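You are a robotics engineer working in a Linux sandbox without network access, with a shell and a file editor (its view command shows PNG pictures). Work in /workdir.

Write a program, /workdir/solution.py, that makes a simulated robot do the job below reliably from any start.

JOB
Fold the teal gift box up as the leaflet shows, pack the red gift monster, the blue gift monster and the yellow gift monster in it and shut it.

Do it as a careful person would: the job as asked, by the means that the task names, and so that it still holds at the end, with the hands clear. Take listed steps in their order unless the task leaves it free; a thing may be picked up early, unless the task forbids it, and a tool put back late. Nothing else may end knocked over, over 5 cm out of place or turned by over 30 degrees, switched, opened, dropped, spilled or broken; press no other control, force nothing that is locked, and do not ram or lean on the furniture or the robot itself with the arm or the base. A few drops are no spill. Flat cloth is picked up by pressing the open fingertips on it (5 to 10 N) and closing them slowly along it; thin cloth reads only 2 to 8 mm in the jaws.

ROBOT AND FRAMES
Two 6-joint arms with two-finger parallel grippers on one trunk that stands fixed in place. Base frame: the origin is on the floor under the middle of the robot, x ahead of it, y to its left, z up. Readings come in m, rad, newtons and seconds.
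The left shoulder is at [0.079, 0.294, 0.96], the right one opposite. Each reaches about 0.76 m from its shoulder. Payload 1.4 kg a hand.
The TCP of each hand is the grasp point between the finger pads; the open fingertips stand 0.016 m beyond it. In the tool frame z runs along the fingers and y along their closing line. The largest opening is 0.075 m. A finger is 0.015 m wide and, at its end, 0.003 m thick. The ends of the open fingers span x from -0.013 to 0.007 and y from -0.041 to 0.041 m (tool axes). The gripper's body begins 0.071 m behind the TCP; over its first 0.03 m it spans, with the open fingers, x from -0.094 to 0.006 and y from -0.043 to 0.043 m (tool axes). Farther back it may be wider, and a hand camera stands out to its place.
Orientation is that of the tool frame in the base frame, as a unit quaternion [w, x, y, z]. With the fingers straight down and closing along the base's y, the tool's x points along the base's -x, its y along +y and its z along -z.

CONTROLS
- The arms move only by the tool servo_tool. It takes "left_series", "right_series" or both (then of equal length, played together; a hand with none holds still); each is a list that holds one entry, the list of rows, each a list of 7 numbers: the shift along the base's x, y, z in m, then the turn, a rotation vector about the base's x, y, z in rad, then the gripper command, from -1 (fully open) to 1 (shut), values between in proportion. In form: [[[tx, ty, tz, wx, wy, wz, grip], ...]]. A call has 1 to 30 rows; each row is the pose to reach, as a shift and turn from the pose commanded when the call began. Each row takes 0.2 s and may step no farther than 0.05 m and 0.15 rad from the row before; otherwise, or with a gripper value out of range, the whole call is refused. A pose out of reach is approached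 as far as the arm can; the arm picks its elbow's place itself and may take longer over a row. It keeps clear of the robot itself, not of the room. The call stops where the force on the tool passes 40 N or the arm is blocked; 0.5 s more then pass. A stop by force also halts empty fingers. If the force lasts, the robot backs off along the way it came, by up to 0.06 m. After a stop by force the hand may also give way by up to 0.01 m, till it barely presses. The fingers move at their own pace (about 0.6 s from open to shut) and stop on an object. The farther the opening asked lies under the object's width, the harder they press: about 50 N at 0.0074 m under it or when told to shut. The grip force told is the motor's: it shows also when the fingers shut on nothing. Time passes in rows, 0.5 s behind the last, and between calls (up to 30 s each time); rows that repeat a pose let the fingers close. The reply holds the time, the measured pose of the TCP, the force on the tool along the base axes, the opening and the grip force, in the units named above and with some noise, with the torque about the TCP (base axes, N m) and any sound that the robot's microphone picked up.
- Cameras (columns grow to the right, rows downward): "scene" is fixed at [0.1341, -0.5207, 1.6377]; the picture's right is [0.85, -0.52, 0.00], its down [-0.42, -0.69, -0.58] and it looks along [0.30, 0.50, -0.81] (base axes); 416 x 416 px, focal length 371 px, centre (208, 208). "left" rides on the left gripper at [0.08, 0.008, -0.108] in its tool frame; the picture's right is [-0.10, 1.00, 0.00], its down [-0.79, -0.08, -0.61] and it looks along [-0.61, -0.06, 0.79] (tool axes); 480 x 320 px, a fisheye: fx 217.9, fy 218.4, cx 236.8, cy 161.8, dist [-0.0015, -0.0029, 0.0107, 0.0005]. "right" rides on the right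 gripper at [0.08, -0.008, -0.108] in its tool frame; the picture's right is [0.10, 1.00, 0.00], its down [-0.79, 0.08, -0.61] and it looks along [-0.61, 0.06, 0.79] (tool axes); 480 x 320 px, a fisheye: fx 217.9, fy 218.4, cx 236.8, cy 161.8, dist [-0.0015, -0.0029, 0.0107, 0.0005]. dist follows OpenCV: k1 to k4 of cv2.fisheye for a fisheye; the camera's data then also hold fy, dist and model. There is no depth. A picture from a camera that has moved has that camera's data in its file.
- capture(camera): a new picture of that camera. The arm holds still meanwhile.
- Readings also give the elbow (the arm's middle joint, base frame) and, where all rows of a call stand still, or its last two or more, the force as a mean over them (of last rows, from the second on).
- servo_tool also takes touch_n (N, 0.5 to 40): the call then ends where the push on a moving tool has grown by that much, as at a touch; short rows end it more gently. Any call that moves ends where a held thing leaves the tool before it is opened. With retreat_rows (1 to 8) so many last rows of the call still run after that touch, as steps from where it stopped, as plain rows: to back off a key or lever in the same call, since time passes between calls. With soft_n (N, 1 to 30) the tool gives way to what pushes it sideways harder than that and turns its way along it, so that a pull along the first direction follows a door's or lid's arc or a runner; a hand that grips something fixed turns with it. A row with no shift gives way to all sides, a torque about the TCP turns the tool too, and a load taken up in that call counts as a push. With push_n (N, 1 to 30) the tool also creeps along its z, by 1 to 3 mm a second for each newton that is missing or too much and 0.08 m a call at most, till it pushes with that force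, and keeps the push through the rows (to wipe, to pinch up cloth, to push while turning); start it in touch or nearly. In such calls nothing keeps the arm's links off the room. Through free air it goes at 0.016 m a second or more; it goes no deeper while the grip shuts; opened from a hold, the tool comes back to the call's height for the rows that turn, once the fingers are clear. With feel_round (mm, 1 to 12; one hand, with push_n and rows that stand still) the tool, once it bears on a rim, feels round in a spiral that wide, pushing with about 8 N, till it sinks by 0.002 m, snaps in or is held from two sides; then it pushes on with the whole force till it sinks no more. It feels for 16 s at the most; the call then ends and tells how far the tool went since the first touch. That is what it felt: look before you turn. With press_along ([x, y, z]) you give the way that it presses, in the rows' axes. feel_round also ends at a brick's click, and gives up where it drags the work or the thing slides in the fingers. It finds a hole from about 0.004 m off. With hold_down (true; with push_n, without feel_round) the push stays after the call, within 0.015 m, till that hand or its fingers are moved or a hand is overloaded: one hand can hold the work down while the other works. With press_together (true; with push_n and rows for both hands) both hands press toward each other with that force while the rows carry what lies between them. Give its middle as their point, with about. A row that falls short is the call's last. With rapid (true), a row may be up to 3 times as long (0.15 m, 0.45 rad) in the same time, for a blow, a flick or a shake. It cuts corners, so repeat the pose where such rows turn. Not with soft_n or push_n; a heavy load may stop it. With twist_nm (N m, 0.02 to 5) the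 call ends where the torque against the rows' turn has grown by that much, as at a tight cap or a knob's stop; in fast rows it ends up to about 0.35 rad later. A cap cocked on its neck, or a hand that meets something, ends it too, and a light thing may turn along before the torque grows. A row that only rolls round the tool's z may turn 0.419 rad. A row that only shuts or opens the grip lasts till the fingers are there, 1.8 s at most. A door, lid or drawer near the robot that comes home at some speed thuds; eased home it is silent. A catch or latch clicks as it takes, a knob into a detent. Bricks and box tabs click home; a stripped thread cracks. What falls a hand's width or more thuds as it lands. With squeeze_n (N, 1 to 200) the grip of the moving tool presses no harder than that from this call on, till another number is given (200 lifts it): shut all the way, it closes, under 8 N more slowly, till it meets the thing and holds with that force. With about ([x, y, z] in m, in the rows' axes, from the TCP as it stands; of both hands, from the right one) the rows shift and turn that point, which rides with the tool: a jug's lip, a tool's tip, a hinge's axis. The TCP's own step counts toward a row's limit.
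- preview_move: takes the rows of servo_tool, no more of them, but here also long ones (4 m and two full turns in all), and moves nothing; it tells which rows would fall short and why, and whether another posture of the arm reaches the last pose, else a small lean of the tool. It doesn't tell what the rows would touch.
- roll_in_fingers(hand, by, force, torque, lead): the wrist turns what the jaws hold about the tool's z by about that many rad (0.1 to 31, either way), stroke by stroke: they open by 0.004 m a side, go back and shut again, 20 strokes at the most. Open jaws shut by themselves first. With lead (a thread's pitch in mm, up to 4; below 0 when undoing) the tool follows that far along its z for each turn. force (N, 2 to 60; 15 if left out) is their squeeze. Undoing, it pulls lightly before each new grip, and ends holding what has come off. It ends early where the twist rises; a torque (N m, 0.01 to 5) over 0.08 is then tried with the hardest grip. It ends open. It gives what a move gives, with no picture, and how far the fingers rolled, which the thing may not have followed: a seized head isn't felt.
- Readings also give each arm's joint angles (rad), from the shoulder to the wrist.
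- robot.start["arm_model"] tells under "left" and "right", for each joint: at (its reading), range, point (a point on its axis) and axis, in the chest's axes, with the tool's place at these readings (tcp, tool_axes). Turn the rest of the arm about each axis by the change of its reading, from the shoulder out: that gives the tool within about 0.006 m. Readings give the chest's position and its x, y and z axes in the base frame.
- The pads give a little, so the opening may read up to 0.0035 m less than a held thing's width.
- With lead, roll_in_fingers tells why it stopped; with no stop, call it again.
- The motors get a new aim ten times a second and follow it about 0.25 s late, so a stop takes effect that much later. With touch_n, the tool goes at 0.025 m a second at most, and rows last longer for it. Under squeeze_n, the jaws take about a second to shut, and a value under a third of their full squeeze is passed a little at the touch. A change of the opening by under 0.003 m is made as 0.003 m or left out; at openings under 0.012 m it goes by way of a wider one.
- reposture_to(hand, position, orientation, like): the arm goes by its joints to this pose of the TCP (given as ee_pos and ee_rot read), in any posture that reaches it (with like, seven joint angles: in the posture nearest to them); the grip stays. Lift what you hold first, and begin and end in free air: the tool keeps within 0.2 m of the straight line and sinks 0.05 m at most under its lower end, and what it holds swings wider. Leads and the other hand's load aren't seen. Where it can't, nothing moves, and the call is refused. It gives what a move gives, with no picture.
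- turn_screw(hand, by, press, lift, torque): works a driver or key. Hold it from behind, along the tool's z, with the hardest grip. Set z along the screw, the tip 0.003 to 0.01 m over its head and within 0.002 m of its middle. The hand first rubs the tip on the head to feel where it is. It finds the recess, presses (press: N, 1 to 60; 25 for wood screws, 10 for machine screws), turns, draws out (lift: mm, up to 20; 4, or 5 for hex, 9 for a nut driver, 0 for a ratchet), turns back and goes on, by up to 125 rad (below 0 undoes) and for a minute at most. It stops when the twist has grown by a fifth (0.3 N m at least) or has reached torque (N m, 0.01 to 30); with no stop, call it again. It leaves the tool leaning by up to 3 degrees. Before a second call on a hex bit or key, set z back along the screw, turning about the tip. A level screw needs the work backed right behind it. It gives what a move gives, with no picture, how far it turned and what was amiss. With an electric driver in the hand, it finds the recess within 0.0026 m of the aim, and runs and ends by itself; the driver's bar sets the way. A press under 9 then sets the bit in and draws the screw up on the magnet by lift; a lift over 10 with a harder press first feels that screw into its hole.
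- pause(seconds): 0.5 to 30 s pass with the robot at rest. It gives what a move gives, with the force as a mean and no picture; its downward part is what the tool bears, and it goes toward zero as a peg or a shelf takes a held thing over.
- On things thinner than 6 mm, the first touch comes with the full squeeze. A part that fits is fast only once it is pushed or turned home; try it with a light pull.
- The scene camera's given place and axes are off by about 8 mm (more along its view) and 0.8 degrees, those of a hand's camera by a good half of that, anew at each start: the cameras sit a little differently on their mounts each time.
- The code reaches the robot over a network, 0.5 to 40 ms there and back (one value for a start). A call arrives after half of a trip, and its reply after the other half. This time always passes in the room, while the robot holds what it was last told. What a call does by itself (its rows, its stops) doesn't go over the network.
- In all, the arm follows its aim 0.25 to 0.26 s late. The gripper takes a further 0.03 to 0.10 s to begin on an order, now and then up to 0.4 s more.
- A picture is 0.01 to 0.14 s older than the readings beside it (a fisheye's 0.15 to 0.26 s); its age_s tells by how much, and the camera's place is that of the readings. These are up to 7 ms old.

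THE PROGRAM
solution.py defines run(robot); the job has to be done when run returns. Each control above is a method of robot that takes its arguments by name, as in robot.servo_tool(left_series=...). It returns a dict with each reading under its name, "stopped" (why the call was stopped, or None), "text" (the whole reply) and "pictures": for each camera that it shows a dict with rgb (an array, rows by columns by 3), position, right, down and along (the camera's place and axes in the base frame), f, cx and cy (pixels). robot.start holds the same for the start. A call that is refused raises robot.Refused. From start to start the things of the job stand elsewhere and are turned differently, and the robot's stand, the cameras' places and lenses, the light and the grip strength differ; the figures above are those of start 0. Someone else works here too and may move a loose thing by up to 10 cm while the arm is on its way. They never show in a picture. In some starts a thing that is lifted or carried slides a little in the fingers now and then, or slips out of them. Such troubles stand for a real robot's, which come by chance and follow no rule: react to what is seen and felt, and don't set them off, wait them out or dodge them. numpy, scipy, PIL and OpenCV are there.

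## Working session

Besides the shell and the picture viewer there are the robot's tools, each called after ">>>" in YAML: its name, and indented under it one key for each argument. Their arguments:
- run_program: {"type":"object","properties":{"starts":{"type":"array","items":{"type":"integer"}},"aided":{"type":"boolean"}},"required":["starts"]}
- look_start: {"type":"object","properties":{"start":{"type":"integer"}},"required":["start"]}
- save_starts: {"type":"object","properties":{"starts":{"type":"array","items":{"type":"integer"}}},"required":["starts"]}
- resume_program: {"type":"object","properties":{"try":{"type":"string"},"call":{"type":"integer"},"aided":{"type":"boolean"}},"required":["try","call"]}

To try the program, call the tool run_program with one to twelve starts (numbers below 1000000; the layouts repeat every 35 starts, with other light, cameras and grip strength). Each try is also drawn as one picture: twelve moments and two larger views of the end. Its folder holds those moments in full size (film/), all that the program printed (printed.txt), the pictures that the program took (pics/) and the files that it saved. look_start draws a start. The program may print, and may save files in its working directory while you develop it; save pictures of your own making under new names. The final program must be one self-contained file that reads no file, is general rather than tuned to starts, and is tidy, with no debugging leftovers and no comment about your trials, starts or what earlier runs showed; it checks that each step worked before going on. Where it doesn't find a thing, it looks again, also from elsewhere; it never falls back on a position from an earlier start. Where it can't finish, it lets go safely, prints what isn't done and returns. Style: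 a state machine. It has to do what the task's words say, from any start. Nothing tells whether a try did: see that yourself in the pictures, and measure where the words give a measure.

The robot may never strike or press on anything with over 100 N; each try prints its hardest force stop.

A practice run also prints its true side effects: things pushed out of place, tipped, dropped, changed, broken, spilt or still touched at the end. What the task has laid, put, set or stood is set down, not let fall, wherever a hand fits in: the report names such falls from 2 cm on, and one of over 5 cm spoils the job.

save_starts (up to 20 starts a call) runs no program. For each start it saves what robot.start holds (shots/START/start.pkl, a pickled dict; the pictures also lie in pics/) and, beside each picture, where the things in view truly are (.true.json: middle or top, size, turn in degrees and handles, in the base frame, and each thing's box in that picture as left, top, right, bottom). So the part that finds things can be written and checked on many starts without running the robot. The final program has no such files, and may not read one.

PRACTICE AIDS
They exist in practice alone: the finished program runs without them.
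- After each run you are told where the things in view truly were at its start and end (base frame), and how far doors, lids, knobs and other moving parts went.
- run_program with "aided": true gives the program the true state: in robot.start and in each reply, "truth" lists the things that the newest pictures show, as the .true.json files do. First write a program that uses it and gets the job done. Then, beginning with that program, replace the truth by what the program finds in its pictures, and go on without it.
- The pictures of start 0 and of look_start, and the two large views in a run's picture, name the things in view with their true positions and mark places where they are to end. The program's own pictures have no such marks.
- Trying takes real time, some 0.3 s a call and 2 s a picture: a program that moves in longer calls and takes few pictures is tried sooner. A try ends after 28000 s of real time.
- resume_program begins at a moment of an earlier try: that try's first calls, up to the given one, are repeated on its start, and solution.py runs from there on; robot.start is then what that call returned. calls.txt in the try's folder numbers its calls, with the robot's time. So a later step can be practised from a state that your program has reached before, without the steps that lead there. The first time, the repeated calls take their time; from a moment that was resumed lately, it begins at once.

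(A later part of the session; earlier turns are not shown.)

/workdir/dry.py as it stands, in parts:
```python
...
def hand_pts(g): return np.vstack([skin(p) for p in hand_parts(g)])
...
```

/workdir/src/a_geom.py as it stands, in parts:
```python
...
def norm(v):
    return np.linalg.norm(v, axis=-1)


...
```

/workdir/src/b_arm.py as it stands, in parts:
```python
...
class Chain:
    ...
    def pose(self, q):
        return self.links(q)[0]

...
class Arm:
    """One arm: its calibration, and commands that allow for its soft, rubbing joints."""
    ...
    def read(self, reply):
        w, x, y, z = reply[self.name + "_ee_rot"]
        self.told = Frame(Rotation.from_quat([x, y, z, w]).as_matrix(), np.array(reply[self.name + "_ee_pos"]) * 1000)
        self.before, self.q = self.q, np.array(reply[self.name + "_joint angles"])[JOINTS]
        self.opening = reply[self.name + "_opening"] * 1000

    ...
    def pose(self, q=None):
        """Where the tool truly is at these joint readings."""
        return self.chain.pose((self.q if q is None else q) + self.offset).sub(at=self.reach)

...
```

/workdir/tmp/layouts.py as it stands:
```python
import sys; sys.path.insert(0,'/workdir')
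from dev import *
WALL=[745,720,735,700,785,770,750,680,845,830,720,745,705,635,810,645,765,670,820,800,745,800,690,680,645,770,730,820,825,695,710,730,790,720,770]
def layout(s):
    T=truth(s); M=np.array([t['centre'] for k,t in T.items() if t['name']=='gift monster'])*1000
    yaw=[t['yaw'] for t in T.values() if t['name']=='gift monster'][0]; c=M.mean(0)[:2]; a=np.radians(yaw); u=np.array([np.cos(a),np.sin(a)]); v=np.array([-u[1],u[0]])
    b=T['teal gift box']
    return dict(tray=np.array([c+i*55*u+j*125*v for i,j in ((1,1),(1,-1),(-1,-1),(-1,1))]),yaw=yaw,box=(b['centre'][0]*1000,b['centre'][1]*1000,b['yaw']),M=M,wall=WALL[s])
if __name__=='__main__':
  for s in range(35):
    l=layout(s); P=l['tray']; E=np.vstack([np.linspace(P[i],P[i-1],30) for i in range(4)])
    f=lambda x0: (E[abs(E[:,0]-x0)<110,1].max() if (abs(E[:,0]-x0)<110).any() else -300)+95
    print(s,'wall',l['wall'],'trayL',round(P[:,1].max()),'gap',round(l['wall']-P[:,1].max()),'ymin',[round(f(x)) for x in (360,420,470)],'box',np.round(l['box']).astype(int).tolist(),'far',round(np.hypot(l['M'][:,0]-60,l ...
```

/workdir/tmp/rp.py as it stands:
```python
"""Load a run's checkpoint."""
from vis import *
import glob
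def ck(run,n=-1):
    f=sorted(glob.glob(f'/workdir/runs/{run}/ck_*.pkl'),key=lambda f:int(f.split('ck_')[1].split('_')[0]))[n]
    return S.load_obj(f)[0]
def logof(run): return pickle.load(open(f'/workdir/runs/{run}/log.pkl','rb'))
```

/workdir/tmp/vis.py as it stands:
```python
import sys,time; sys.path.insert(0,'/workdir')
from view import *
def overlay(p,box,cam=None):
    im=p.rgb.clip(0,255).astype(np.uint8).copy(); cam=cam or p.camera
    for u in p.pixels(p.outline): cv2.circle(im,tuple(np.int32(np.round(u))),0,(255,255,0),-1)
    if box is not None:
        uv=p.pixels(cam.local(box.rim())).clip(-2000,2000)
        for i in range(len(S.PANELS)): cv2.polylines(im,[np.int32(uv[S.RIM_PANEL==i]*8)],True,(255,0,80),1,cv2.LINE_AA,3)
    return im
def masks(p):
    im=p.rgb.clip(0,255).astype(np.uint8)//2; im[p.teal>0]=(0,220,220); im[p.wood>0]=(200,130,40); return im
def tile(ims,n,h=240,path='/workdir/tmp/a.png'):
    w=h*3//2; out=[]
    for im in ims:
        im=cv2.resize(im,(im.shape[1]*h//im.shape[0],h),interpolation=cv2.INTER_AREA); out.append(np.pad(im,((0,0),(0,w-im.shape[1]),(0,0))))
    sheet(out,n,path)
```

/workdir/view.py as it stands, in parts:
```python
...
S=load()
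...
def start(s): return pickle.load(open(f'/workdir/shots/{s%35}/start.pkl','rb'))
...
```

>>> run_program:
  starts: [4,2]
  aided: true

```text
start 4: the program ran to its end; ended at 192 s after 120 calls; force stops 0; side effects: none; picture: runs/077_start4/film.png
truly, at the start (base frame, m): teal gift box middle [0.492, 0.143, 0.741], turned 66.0 degrees; gift monster middle [0.477, -0.219, 0.76], turned 57.0 degrees; teal gift box inside top [0.49, 0.144, 0.743], turned 66.0 degrees; gift monster middle [0.409, -0.175, 0.759], turned 57.0 degrees; gift monster middle [0.342, -0.132, 0.76], turned 57.0 degrees; gift tray middle [0.41, -0.175, 0.745], turned 57.0 degrees; teal gift box left lid wing middle [0.271, 0.13, 0.741], turned to 0.0 degrees (shut 90.0, open 0.0); teal gift box left back ear middle [0.356, 0.08, 0.741], turned to 0.0 degrees (shut 90.0, open 0.0); teal gift box lid middle [0.317, 0.222, 0.741], turned to 0.0 degrees (shut 90.0, open 0.0); teal gift box lid flap middle [0.236, 0.259, 0.741], turned to 0.0 degrees (shut 90.0, open 0.0); teal gift box back wall middle [0.402, 0.184, 0.741], turned to -0.0 degrees (shut 90.0, open 0.0); teal gift box left side middle [0.445, 0.04, 0.741], turned to 0.0 degrees (shut 90.0, open 0.0); teal gift box left front ear middle [0.536, -0.002, 0.741], turned to -0.0 degrees (shut 90.0, open 0.0); teal gift box right lid wing middle [0.356, 0.318, 0.741], turned to 0.0 degrees (shut 90.0, open 0.0); teal gift box right back ear middle [0.449, 0.287, 0.741], turned to 0.0 degrees (shut 90.0, open 0.0); orange jumper middle [0.613, -0.437, 0.769], its own corners (two of the hem, then the upper outer ends) [[0.719, -0.444, 0.744], [0.515, -0.508, 0.743], [0.559, -0.448, 0.743], [0.61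, -0.386, 0.743]], the middle of its top edge [0.644, -0.492, 0.741], 17% lying open
truly, at the end (base frame, m): teal gift box middle [0.419, 0.146, 0.742], turned -83.0 degrees; gift monster middle [0.477, -0.219, 0.76], turned 57.0 degrees; teal gift box inside top [0.42, 0.147, 0.743], turned -83.0 degrees; gift monster middle [0.409, -0.175, 0.759], turned 57.0 degrees; gift monster middle [0.349, -0.141, 0.76], turned 53.0 degrees; teal gift box left side middle [0.405, 0.252, 0.759], turned to 45.2 degrees (shut 90.0, open 0.0); teal gift box right side middle [0.433, 0.034, 0.742], turned to 0.0 degrees (shut 90.0, open 0.0); teal gift box left back ear middle [0.503, 0.264, 0.759], turned to 0.4 degrees (shut 90.0, open 0.0); teal gift box right front ear middle [0.334, 0.021, 0.742], turned to 0.5 degrees (shut 90.0, open 0.0); teal gift box left front ear middle [0.306, 0.239, 0.759], turned to -0.0 degrees (shut 90.0, open 0.0); teal gift box right back ear middle [0.531, 0.046, 0.742], turned to 0.9 degrees (shut 90.0, open 0.0); teal gift box front wall middle [0.321, 0.134, 0.742], turned to 0.4 degrees (shut 90.0, open 0.0); teal gift box wall top middle [0.293, 0.13, 0.742], turned to -0.0 degrees (shut 90.0, open 0.0); teal gift box back wall middle [0.517, 0.159, 0.742], turned to -0.0 degrees (shut 90.0, open 0.0); gift tray middle [0.41, -0.176, 0.745], turned 57.0 degrees; teal gift box inner wall middle [0.266, 0.127, 0.742], turned to 0.0 degrees (shut 90.0, open 0.0)
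truly, parts that move: teal gift box left lid wing turns from 90 (shut) to 0 (open) degrees: 0 at the start, 0 to 0.1 on the way, -0 at the end; teal gift box left back ear turns from 90 (shut) to 0 (open) degrees: 0 at the start, -0.1 to 0.5 on the way, 0.4 at the end; teal gift box lid turns from 90 (shut) to 0 (open) degrees: 0 at the start, 0 to 0 on the way, -0 at the end; teal gift box lid flap turns from 90 (shut) to 0 (open) degrees: 0 at the start, 0 to 0 on the way, 0 at the end; teal gift box back wall turns from 90 (shut) to 0 (open) degrees: -0 at the start, -1.5 to 3 on the way, -0 at the end; teal gift box left side turns from 90 (shut) to 0 (open) degrees: 0 at the start, -8.5 to 92 on the way, 45.2 at the end; teal gift box left front ear turns from 90 (shut) to 0 (open) degrees: -0 at the start, -0.1 to -0 on the way, -0 at the end; teal gift box right lid wing turns from 90 (shut) to 0 (open) degrees: 0 at the start, 0 to 1.4 on the way, 1.4 at the end

start 2: the program ran to its end; ended at 230 s after 147 calls; force stops 0; side effects: none; picture: runs/077_start2/film.png
truly, at the start (base frame, m): teal gift box middle [0.359, 0.087, 0.741], turned 20.0 degrees; gift monster middle [0.224, -0.223, 0.76], turned -69.0 degrees; teal gift box inside top [0.358, 0.089, 0.743], turned 20.0 degrees; gift monster middle [0.3, -0.194, 0.759], turned -69.0 degrees; gift monster middle [0.374, -0.164, 0.76], turned -69.0 degrees; gift tray middle [0.299, -0.194, 0.745], turned -69.0 degrees; teal gift box back wall middle [0.324, 0.18, 0.741], turned to -0.0 degrees (shut 90.0, open 0.0); teal gift box left side middle [0.252, 0.047, 0.741], turned to 0.0 degrees (shut 90.0, open 0.0); teal gift box left back ear middle [0.218, 0.139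, 0.741], turned to 0.0 degrees (shut 90.0, open 0.0); teal gift box front wall middle [0.393, -0.006, 0.741], turned to -0.0 degrees (shut 90.0, open 0.0); teal gift box inner wall middle [0.413, -0.057, 0.741], turned to -0.0 degrees (shut 90.0, open 0.0); teal gift box left front ear middle [0.287, -0.046, 0.741], turned to -0.0 degrees (shut 90.0, open 0.0); teal gift box right side middle [0.465, 0.127, 0.741], turned to 0.0 degrees (shut 90.0, open 0.0); teal gift box wall top middle [0.403, -0.032, 0.741], turned to -0.0 degrees (shut 90.0, open 0.0); teal gift box right back ear middle [0.431, 0.219, 0.741], turned to 0.0 degrees (shut 90.0, open 0.0); teal gift box lid middle [0.291, 0.267, 0.741], turned to 0.0 degrees (shut 90.0, open 0.0)
truly, at the end (base frame, m): teal gift box middle [0.399, 0.117, 0.742], turned -88.0 degrees; gift monster middle [0.224, -0.223, 0.76], turned -69.0 degrees; teal gift box inside top [0.4, 0.117, 0.743], turned -88.0 degrees; gift monster middle [0.3, -0.194, 0.759], turned -69.0 degrees; gift monster middle [0.374, -0.164, 0.76], turned -69.0 degrees; teal gift box left side middle [0.394, 0.223, 0.759], turned to 46.5 degrees (shut 90.0, open 0.0); teal gift box right side middle [0.403, 0.011, 0.759], turned to 46.7 degrees (shut 90.0, open 0.0); teal gift box right front ear middle [0.303, 0.008, 0.759], turned to 0.4 degrees (shut 90.0, open 0.0); teal gift box left back ear middle [0.492, 0.227, 0.759], turned to -0.0 degrees (shut 90.0, open 0.0); teal gift box left front ear middle [0.294, 0.219, 0.759], turned to 0.0 degrees (shut 90.0, open 0.0); teal gift box right back ear middle [0.501, 0.016, 0.759], turned to 0.2 degrees (shut 90.0, open 0.0); teal gift box front wall middle [0.3, 0.113, 0.742], turned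 to 0.4 degrees (shut 90.0, open 0.0); teal gift box back wall middle [0.497, 0.121, 0.742], turned to -0.1 degrees (shut 90.0, open 0.0); teal gift box wall top middle [0.272, 0.112, 0.742], turned to -0.0 degrees (shut 90.0, open 0.0); teal gift box inner wall middle [0.245, 0.111, 0.742], turned to 0.1 degrees (shut 90.0, open 0.0); gift tray middle [0.299, -0.194, 0.745], turned -69.0 degrees
truly, parts that move: teal gift box back wall turns from 90 (shut) to 0 (open) degrees: -0 at the start, -1.7 to 3.1 on the way, -0.1 at the end; teal gift box left side turns from 90 (shut) to 0 (open) degrees: 0 at the start, -3 to 94.8 on the way, 46.5 at the end; teal gift box left back ear turns from 90 (shut) to 0 (open) degrees: 0 at the start, 0 to 0 on the way, -0 at the end; teal gift box front wall turns from 90 (shut) to 0 (open) degrees: -0 at the start, -0 to 1.2 on the way, 0.4 at the end; teal gift box inner wall turns from 90 (shut) to 0 (open) degrees: -0 at the start, -0 to 0.1 on the way, 0.1 at the end; teal gift box left front ear turns from 90 (shut) to 0 (open) degrees: -0 at the start, -0 to 0.1 on the way, 0 at the end; teal gift box right side turns from 90 (shut) to 0 (open) degrees: 0 at the start, -0.1 to 95.3 on the way, 46.7 at the end; teal gift box wall top turns from 90 (shut) to 0 (open) degrees: -0 at the start, -0.1 to -0 on the way, -0 at the end
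```

```bash
cd /workdir; cat runs/077_start4/out.txt | grep -v "SIGHT\|READY" | cut -c1-190
```

```text
== survey after call 0 t=0.0
table {'tray': array([ 410., -185.,  -36.]), 'edge': np.int64(195), 'wall': np.int64(775), 'leaflet': np.int64(750)}
 19 LOOK [-0.7 -6.2 -0.6] 115248 0 LS:5/0 | box [492 143 741] 66 t0 
== push after call 19 t=19.7
 23 down [-104  135    0] [131.  13. -60.] -> [541. 263.   5.] goal [412. 130. -83.]: L tip(-124 149 5) err(-1 4 5) F(0 -0 -6) g0.0 | box [492 143 741] 66 t0 
 24 pushed: L tip(166 188 4) err(-28 15 4) F(6 -2 -5) g0.0 | box [518 280 742] 19 t0 
 28 LOOK [ 9.7 -5.8 -1.2] 143494 139  | box [533 293 742] 20 t0 
== push after call 28 t=42.3
 32 down [104 135   0] [-110. -121.  -34.] -> [484. 140. -15.] goal [412. 130. -83.]: L tip(116 145 6) err(-8 0 6) F(3 -0 -8) g0.0 | box [533 293 742] 20 t0 
 33 pushed: L tip(76 -29 6) err(23 35 5) F(-3 -7 -6) g0.0 | box [492 184 742] -5 t0 
 37 LOOK [ 6.9 -4.7 -1.5] 165119 61  | box [479 169 742] -9 t0 
== push after call 37 t=61.3
 41 down [  92 -135    0] [-115.   45.  -44.] -> [386. 225. -54.] goal [412. 130. -83.]: L tip(98 -151 6) err(-9 -0 6) F(4 -1 -9) g0.0 | box [479 169 742] -9 t0 
 42 pushed: L tip(-104 -126 5) err(35 -9 5) F(-6 1 -5) g0.0 | box [396 235 742] -41 t0 
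 46 LOOK [ 8.3 -2.9 -1.1] 142331 14  | box [388 244 741] -45 t0 
== push after call 46 t=81.2
 50 down [-86 263   0] [ 33. -79. -10.] -> [366. 167. -56.] goal [412. 130. -83.]: L tip(-105 274 4) err(-3 -4 4) F(1 2 -9) g0.0 | box [388 244 741] -45 t0 
 51 pushed: L tip(-12 209 5) err(-6 13 5) F(3 -3 -4) g0.0 | box [367 188 741] -55 t0 
 55 LOOK [ 7.4 -0.7 -1. ] 137245 34 LS:5/0 | box [362 181 742] -55 t0 
== push after call 55 t=98.3
 59 down [-104  135    0] [ 61.  24. -28.] -> [424. 144. -84.] goal [412. 130. -83.]: L tip(-126 140 3) err(-2 -4 3) F(0 0 -5) g0.0 | box [362 181 742] -55 t0 
 60 pushed: L tip(-21 169 3) err(-51 -22 3) F(9 2 -7) g0.0 | box [392 154 742] -72 t0 
 64 LOOK [ 6.9 -0.8 -0.9] 122680 186 LS:5/0 | box [402 150 742] -78 t0 
== study after call 64 t=114.8
    [ 32.1   7.9  -8.8 -40.8   8.4 -22.3  -1.   -2.2  -1.7  -2.6   2.    1.2]
    [-50.   16.3   2.6  28.4 -37.  -12.2  -2.6   0.4   4.5  -7.4  -5.    3.6]
    [  0.    0.    0.    0.    0.    0.  -13.8   3.4  -4.1  13.5   3.7  33.7]
    chi [[7, 8, 0], [8, 1, 0], [2, 3, 0], [12, 6, 0], [12, 2, 0], [3, 10], [4, 1], [6, 1], [5, 3], [7, 3]]
 79 CALIBRATED [ 5.1 -9.  -1.4] 0 0  | 
 82 LOOK [ -3.3 -14.1  -0.8] 119330 976 BW:-7/0 LS:-4/0 RS:-11/0 RBE:-4/0 | box [402 150 742] -78 t0 
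== raise_sides after call 82 t=134.5
 86 push: L tip(-97 -7 5) err(3 -6 1) F(7 1 -2) g75.0 R tip(120 -6 -2) err(-1 -5 -5) F(0 0 -17) g0.0 | box [402 150 742] -78 t0 
 87 scoop [-133.   -7.   15.]: L tip(-96 -7 19) err(1 -0 -2) F(7 -0 0) g75.0 | box [402 150 747] -78 t3 RS=3
 88 scoop [-132.  -11.   15.]: L tip(-95 -11 18) err(2 -4 -2) F(6 1 0) g75.0 | box [402 150 745] -77 t2 RS=2
 89 scoop [-138.  -11.   12.]: L tip(-106 -10 32) err(-3 -3 -5) F(3 -3 5) g75.0 | box [402 150 745] -77 t2 RS=2
 90 scoop [-141.  -11.   11.]: L tip(-115 -10 38) err(-5 -3 -7) F(5 1 2) g75.0 | box [402 150 745] -77 t2 RS=2
 91 scoop [-140.   -5.    3.]: L tip(-118 -3 33) err(-13 3 -11) F(5 -0 2) g75.0 | box [405 149 742] -79 t0 
 92 scoop [-135.   12.    3.]: L tip(-116 11 35) err(-19 17 -10) F(8 -1 1) g75.0 | box [413 146 742] -82 t0 
 92 in: L tip(-116 11 35) err(-19 17 -10) F(8 -1 1) g75.0 | box [413 146 742] -82 t0 
 93 grip: L tip(-100 2 46) err(-4 9 -0) F(2 0 -0) g0.0 | box [417 143 742] -83 t0 
   HALT 93 the left hand has missed the card
 99 LOOK [ 2.1 -8.  -1.2] 137850 192 RS:-5/-0 | box [417 143 741] -84 t0 
== raise_sides after call 99 t=157.7
103 push: L tip(-97 -6 4) err(3 -5 1) F(7 1 -1) g75.0 R tip(120 -9 -2) err(0 -8 -5) F(-1 1 -21) g0.0 | box [417 144 742] -83 t0 
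104 scoop [-134.   -6.   14.]: L tip(-96 -6 18) err(1 0 -2) F(7 -0 0) g75.0 | box [417 144 746] -83 t3 RS=3
105 scoop [-133.   -9.   14.]: L tip(-96 -9 18) err(1 -3 -2) F(6 0 1) g75.0 | box [417 144 746] -83 t3 RS=3
106 scoop [-137.   -9.   14.]: L tip(-105 -9 33) err(-2 -3 -3) F(3 -2 4) g75.0 | box [417 144 746] -83 t3 RS=3
107 scoop [-135.  -12.   12.]: L tip(-110 -11 40) err(0 -5 -4) F(2 0 3) g75.0 | box [417 144 748] -83 t4 RS=4
108 scoop [-128.   -4.   10.]: L tip(-107 -4 41) err(-2 2 -4) F(0 -1 2) g75.0 | box [417 144 749] -83 t5 LS=2 RS=5
109 scoop [-119.    2.    6.]: L tip(-101 1 40) err(-5 7 -6) F(0 -3 1) g75.0 | box [417 144 748] -83 t4 LS=2 RS=4
109 in: L tip(-101 1 40) err(-5 7 -6) F(0 -3 1) g75.0 | box [417 144 748] -83 t4 LS=2 RS=4
110 grip: L tip(-99 -4 42) err(-3 2 -3) F(1 1 0) g2.1 | box [418 142 760] -83 t12 BW=3 LS=15 RS=12
113 under: L tip(-107 1 99) err(-1 1 -6) F(-0 -2 1) g2.1 R tip(98 -4 52) err(1 -4 -3) F(-1 1 0) g50.7 | box [420 150 807] -84 t20 LS=-8
114 level: L tip(-105 -4 52) err(-0 -4 0) F(2 2 -1) g2.1 R tip(99 -2 77) err(1 -2 -2) F(-0 -0 -0) g50.7 | box [417 147 772] -84 t12 LS=5
115 grip: L tip(-103 -1 58) err(1 -1 3) F(1 0 -2) g2.1 R tip(109 -6 49) err(-0 -6 -7) F(2 -1 1) g0.0 | box [418 147 773] -84 t14 LS=10 RS=2
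116 both: L tip(-78 1 18) err(9 1 -1) F(-2 -0 2) g2.1 R tip(81 1 18) err(-6 1 -6) F(2 -1 4) g0.0 | box [421 135 743] -84 t1 LS=92
120 LOOK [  1.5 -10.7  -1.4] 120694 246 FW:-4/0 | box [419 146 742] -83 t0 LS=45
== raise_sides after call 120 t=191.8
== END ('raise_sides',) after call 120 t=191.8 real=394 cpu=29 box [419 146 742] -83 t0 LS=45
```

```bash
cd /workdir; cat runs/077_start2/out.txt | grep -v "SIGHT\|READY" | cut -c1-170
```

```text
== survey after call 0 t=0.0
table {'tray': array([ 305., -200.,   24.]), 'edge': np.int64(160), 'wall': np.int64(720), 'leaflet': np.int64(720)}
 19 LOOK [-3.2  2.6  2.4] 158082 197  | box [359  87 741] 20 t0 
== push after call 19 t=18.8
 23 down [ -92 -135    0] [ 84. 186.  -7.] -> [366. 296.  15.] goal [382. 130. -83.]: L tip(-111 -142 8) err(-3 8 8) F(1 -1 -7) g0.0 | box [359  87 741] 20 t0 
 24 pushed: L tip(-16 36 7) err(8 -25 7) F(1 5 -6) g0.0 | box [375 274 742] 18 t0 
 28 LOOK [-2.3  2.5  1. ] 168173 251  | box [373 280 742] 17 t0 
== push after call 28 t=39.2
 32 down [104 135   0] [-54. -77. -19.] -> [347. 196.  -1.] goal [382. 130. -83.]: L tip(120 142 4) err(-3 -2 4) F(0 0 -5) g0.0 | box [373 280 742] 17 t0 
 33 pushed: L tip(108 40 6) err(18 23 6) F(-3 -6 -4) g0.0 | box [352 222 742] 3 t0 
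 37 LOOK [-2.5  2.1  0.6] 171054 16  | box [345 212 742] 1 t0 
== push after call 37 t=57.7
 41 down [ -50 -185    0] [-3. 36. -5.] -> [337. 253.  -4.] goal [382. 130. -83.]: L tip(-56 -204 7) err(-6 3 7) F(1 -0 -5) g0.0 | box [345 212 742] 1 t0 
 42 pushed: L tip(-56 -183 8) err(12 -36 8) F(-1 6 -5) g0.0 | box [345 216 742] 0 t0 
 46 LOOK [-2.2  1.4  1. ] 172342 49  | box [345 240 742] -3 t0 
== push after call 46 t=74.8
 50 down [-86 263   0] [ 33. -82. -54.] -> [373. 162. -55.] goal [382. 130. -83.]: L tip(-105 274 7) err(-3 -3 7) F(0 0 -6) g0.0 | box [345 240 742] -3 t0 
 51 pushed: L tip(143 168 5) err(-47 24 5) F(7 -5 -9) g0.0 | box [373 154 741] -42 t0 
 55 LOOK [-0.2  4.1  0.8] 142840 294 LS:7/0 | box [375 150 741] -46 t0 
== push after call 55 t=95.0
 59 down [-86 263   0] [ 28. -23. -34.] -> [379. 121. -80.] goal [382. 130. -83.]: L tip(-103 274 5) err(-0 -4 5) F(0 1 -7) g0.0 | box [375 150 741] -46 t0 
 60 pushed: L tip(107 238 10) err(2 -4 10) F(3 0 -7) g0.0 | box [373 101 742] -76 t0 
 64 LOOK [-1.3  4.4  1. ] 128264 295 LS:11/0 | box [373 100 742] -77 t0 
== study after call 64 t=112.0
   HALT 76 the left hand cannot look at [365. 214. 740.]
 82 LOOK [-3.9  2.5  1. ] 129417 280  | box [373 100 742] -77 t0 
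== push after call 82 t=133.8
 86 down [  92 -135    0] [-28.  24.  -6.] -> [387. 139. -82.] goal [382. 130. -83.]: L tip(103 -154 8) err(-4 -3 8) F(0 0 -7) g0.0 | box [373 100 742] -77 t0 
 87 pushed: L tip(82 -131 9) err(31 -11 9) F(-5 4 -6) g0.0 | box [376 109 742] -78 t0 
 91 LOOK [-3.8  1.4  1.1] 127477 284 RS:5/0 | box [385 124 742] -81 t0 
== study after call 91 t=149.3
    [-32.1   4.3   4.3  -4.1 -24.7  33.8  -1.2  -3.2  -2.5  -5.1  -2.4   0.3]
    [ 27.9   7.5   1.3 -55.2  39.   -7.5   3.    3.7  10.3  -1.5  -4.5   0.1]
    [  0.    0.    0.    0.    0.    0.    4.5   1.4 -11.6   8.4  -5.7 -28.2]
    chi [[7, 7, 0], [10, 6, 0], [7, 3, 0], [8, 19, 0], [18, 3, 0], [11, 1], [3, 3], [7, 2], [2, 3], [4, 0], [2, 3], [4, 3], [1, 2], [3, 1]]
106 CALIBRATED [2.1 4.6 1.6] 0 0  | 
109 LOOK [-8.   1.7  2. ] 119945 321 BW:-5/0 LS:-6/0 | box [385 124 742] -81 t0 
== raise_sides after call 109 t=173.2
113 push: L tip(-98 -7 5) err(2 -6 2) F(7 1 -2) g75.0 R tip(122 -7 1) err(2 -6 -2) F(-2 1 -21) g0.0 | box [386 126 742] -81 t0 
114 scoop [-135.   -7.   14.]: L tip(-98 -7 18) err(0 0 -3) F(6 -0 1) g75.0 | box [386 125 746] -81 t3 RS=3
115 scoop [-135.  -10.   15.]: L tip(-98 -10 18) err(0 -3 -2) F(6 -0 2) g75.0 | box [386 125 745] -81 t2 RS=2
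116 scoop [-140.  -11.   14.]: L tip(-108 -11 34) err(-4 -4 -3) F(6 0 0) g75.0 | box [386 125 745] -81 t2 RS=2
117 scoop [-142.  -12.   10.]: L tip(-117 -10 37) err(-5 -3 -7) F(4 -1 3) g75.0 | box [386 126 744] -81 t1 
118 scoop [-141.   -4.    5.]: L tip(-119 -2 35) err(-13 4 -10) F(8 1 0) g75.0 | box [390 125 742] -82 t0 
119 scoop [-137.   13.    3.]: L tip(-117 13 35) err(-19 19 -9) F(9 -1 -1) g75.0 | box [399 122 742] -86 t0 
119 in: L tip(-117 13 35) err(-19 19 -9) F(9 -1 -1) g75.0 | box [399 122 742] -86 t0 
120 grip: L tip(-100 4 46) err(-3 10 1) F(1 -0 0) g0.0 | box [404 119 742] -87 t0 
   HALT 120 the left hand has missed the card
126 LOOK [-0.8  7.   1.3] 138007 275 RS:-6/-0 | box [404 119 742] -87 t0 
== raise_sides after call 126 t=195.7
130 push: L tip(-97 -3 4) err(4 -2 1) F(7 0 -2) g75.0 R tip(121 -8 1) err(1 -7 -2) F(-0 1 -18) g0.0 | box [405 121 742] -87 t0 
131 scoop [-133.   -2.   15.]: L tip(-96 -2 19) err(1 1 -1) F(7 -0 -1) g75.0 | box [405 120 746] -87 t3 RS=3
132 scoop [-133.   -5.   15.]: L tip(-96 -6 18) err(1 -3 -1) F(6 0 0) g75.0 | box [405 120 746] -87 t3 RS=2
133 scoop [-137.   -7.   13.]: L tip(-105 -6 32) err(-2 -4 -4) F(5 -0 1) g75.0 | box [405 120 745] -87 t3 RS=2
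134 scoop [-132.   -8.   14.]: L tip(-107 -7 42) err(2 -4 -2) F(2 0 1) g75.0 | box [405 120 749] -87 t5 RS=5
135 scoop [-127.   -1.   11.]: L tip(-106 -0 42) err(-2 2 -3) F(0 -1 2) g75.0 | box [405 120 749] -87 t5 LS=2 RS=5
136 scoop [-119.    5.    7.]: L tip(-101 4 40) err(-5 7 -5) F(1 -2 1) g75.0 | box [405 120 748] -87 t4 LS=2 RS=4
136 in: L tip(-101 4 40) err(-5 7 -5) F(1 -2 1) g75.0 | box [405 120 748] -87 t4 LS=2 RS=4
137 grip: L tip(-99 -1 42) err(-3 1 -3) F(2 0 -0) g2.1 | box [405 119 760] -87 t12 BW=3 LS=14 RS=12
140 under: L tip(-106 -1 99) err(-0 -1 -6) F(-0 0 1) g2.1 R tip(99 -2 51) err(2 -2 -4) F(-2 1 -1) g51.2 | box [403 124 816] -88 t14 LS=-3
141 level: L tip(-104 -7 56) err(1 -6 4) F(2 2 -3) g2.1 R tip(102 -3 70) err(4 -3 -9) F(-1 -0 1) g51.2 | box [400 121 797] -87 t3 LS=16 RS=3
142 grip: L tip(-101 -6 57) err(3 -6 2) F(0 0 -2) g2.1 R tip(107 -4 52) err(-1 -4 -4) F(2 -1 1) g2.1 | box [400 119 790] -87 t3 BW=-2 LS=21 RS=28
143 both: L tip(-86 -2 16) err(1 -2 -2) F(-0 -0 3) g2.1 R tip(87 0 18) err(1 1 -6) F(1 -1 6) g2.1 | box [404 120 743] -87 t1 LS=95 RS=95
147 LOOK [-14.7   1.6   1.9] 106867 749 FW:-4/0 BW:-6/-0 | box [399 117 742] -88 t0 LS=46 RS=47
== END ('press_side', 'left') after call 147 t=230.1 real=472 cpu=38 box [399 117 742] -88 t0 LS=46 RS=47
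```

```bash
cd /workdir; grep -h "END" runs/07[0-3]*/out.txt | cut -c1-80; ls -d runs/07*; cat > tmp/a.py <<'E'
import sys; sys.path[:0]=['/workdir','/workdir/tmp']
from rp import *
L=logof('077_start4'); last=None
for l in L:
    m=sorted([tuple(np.round(np.array(v['centre'])*1000).astype(int).tolist()) for k,v in l['truth'].items() if k.startswith('gift monster') and v['n']==l['n']])
    if m and m[0][0]<360 and m[0]!=last: print(l['n'],l['tag'],m[0],l['r']['right_ee_pos']); last=m[0]
E
python3 tmp/a.py
```

```text
== END None after call 16 t=18.8 box [521 232 741] -28 t0 
== END None after call 16 t=13.0 box [329  15 741] -14 t0 
== END None after call 16 t=13.4 box [439 131 741] 6 t0 
== END None after call 16 t=19.6 box [387 177 741] 72 t0 
== END None after call 16 t=16.0 box [534 100 741] -169 t0 
== END None after call 16 t=16.7 box [388 173 741] -97 t0 
== END ('raise_sides',) after call 84 t=106.5 real=233 cpu=15 box [427 108 742] 
== END ('study',) after call 90 t=117.5 real=222 cpu=17 box [430 100 741] -75 t0
== END ('slide',) after call 61 t=77.3 real=159 cpu=10 box [387 109 742] -6 t0 
runs/071_start0
runs/071_start15
runs/071_start23
runs/071_start26
runs/071_start33
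runs/071_start9
runs/072_start13
runs/073_start13
runs/073_start2
runs/074_start13
runs/075_start13
runs/076_start13
runs/077_start2
runs/077_start4
1 survey (342, -132, 760) [0.3924, -0.19, 0.9625]
77 study (350, -142, 760) [0.342, -0.0424, 0.7982]
80 inspect (349, -141, 760) [0.3822, 0.0181, 0.9313]
```

```bash
cd /workdir; cat > tmp/a.py <<'E'
import sys; sys.path[:0]=['/workdir','/workdir/tmp']
from dry import *
from rp import logof
L=logof('077_start4'); st=start(4); R=S.Arm('right',st); M=np.array([342,-132,760.])
for l in L:
    m=sorted([tuple(np.round(np.array(v['centre'])*1000).astype(int).tolist()) for k,v in l['truth'].items() if k.startswith('gift monster') and v['n']==l['n']])
    R.read(l['r']); R.offset=L[-1]['arms']['right']['offset']; P=R.pose()(hand_pts(75)); d=(S.norm((np.abs(P-M)-(15,15,8)).clip(0))-10); i=d.argmin()
    if 55<l['n']<82 and l['call']!='capture' or l['n'] in (16,19,64): print(l['n'],l['tag'],m[:1],round(d.min()),hand_pts(75)[i].round(),R.pose().p.round(),l['r']['right_wrist_force'])
E
python3 tmp/a.py
```

```text
16 survey [(342, -132, 760)] 69 [  7. -40.  16.] [ 400. -102.  869.] [-2.4, 0.1, 1.1]
19 inspect [(342, -132, 760)] 155 [  7. -40.  16.] [418.   0. 928.] [-3.0, -0.9, -0.4]
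56 push [(342, -132, 760)] 187 [ 0. 40. 16.] [ 330. -280.  958.] [-3.6, -0.2, -1.6]
57 push [(342, -132, 760)] 189 [-6. 40. 16.] [ 328. -283.  959.] [-2.5, 0.4, -1.3]
59 push [(342, -132, 760)] 189 [-6. 40. 16.] [ 328. -283.  959.] [-2.9, 0.2, -1.3]
60 push [(342, -132, 760)] 189 [-6. 40. 16.] [ 328. -283.  959.] [-3.1, 0.1, -1.4]
61 push [(342, -132, 760)] 189 [-6. 40. 16.] [ 328. -283.  959.] [-2.5, 0.8, -1.3]
62 inspect [(342, -132, 760)] 141 [  7. -40.  16.] [398.  -8. 924.] [-2.6, -1.3, -0.1]
64 inspect [(342, -132, 760)] 141 [  7. -40.  16.] [398.  -8. 924.] [-2.6, -1.3, -0.1]
65 study [(342, -132, 760)] 21 [  7. -51. -30.] [393. -54. 811.] [0.6, 0.0, 0.3]
68 study [(342, -132, 760)] 136 [ 7. 38. 16.] [428. -21. 878.] [-1.0, -0.6, -0.6]
71 study [(342, -132, 760)] 122 [  7. -40.  16.] [424.  10. 868.] [3.4, 2.9, -0.6]
74 study [(342, -132, 760)] 73 [-55. -49. -33.] [351.  -1. 847.] [2.3, 2.2, -2.1]
77 study [(350, -142, 760)] -10 [ -5. -54. -41.] [341. -60. 790.] [-0.7, 0.2, 2.4]
80 inspect [(349, -141, 760)] 146 [  7. -40.  16.] [386.  -0. 927.] [-2.1, -0.7, -1.4]
```

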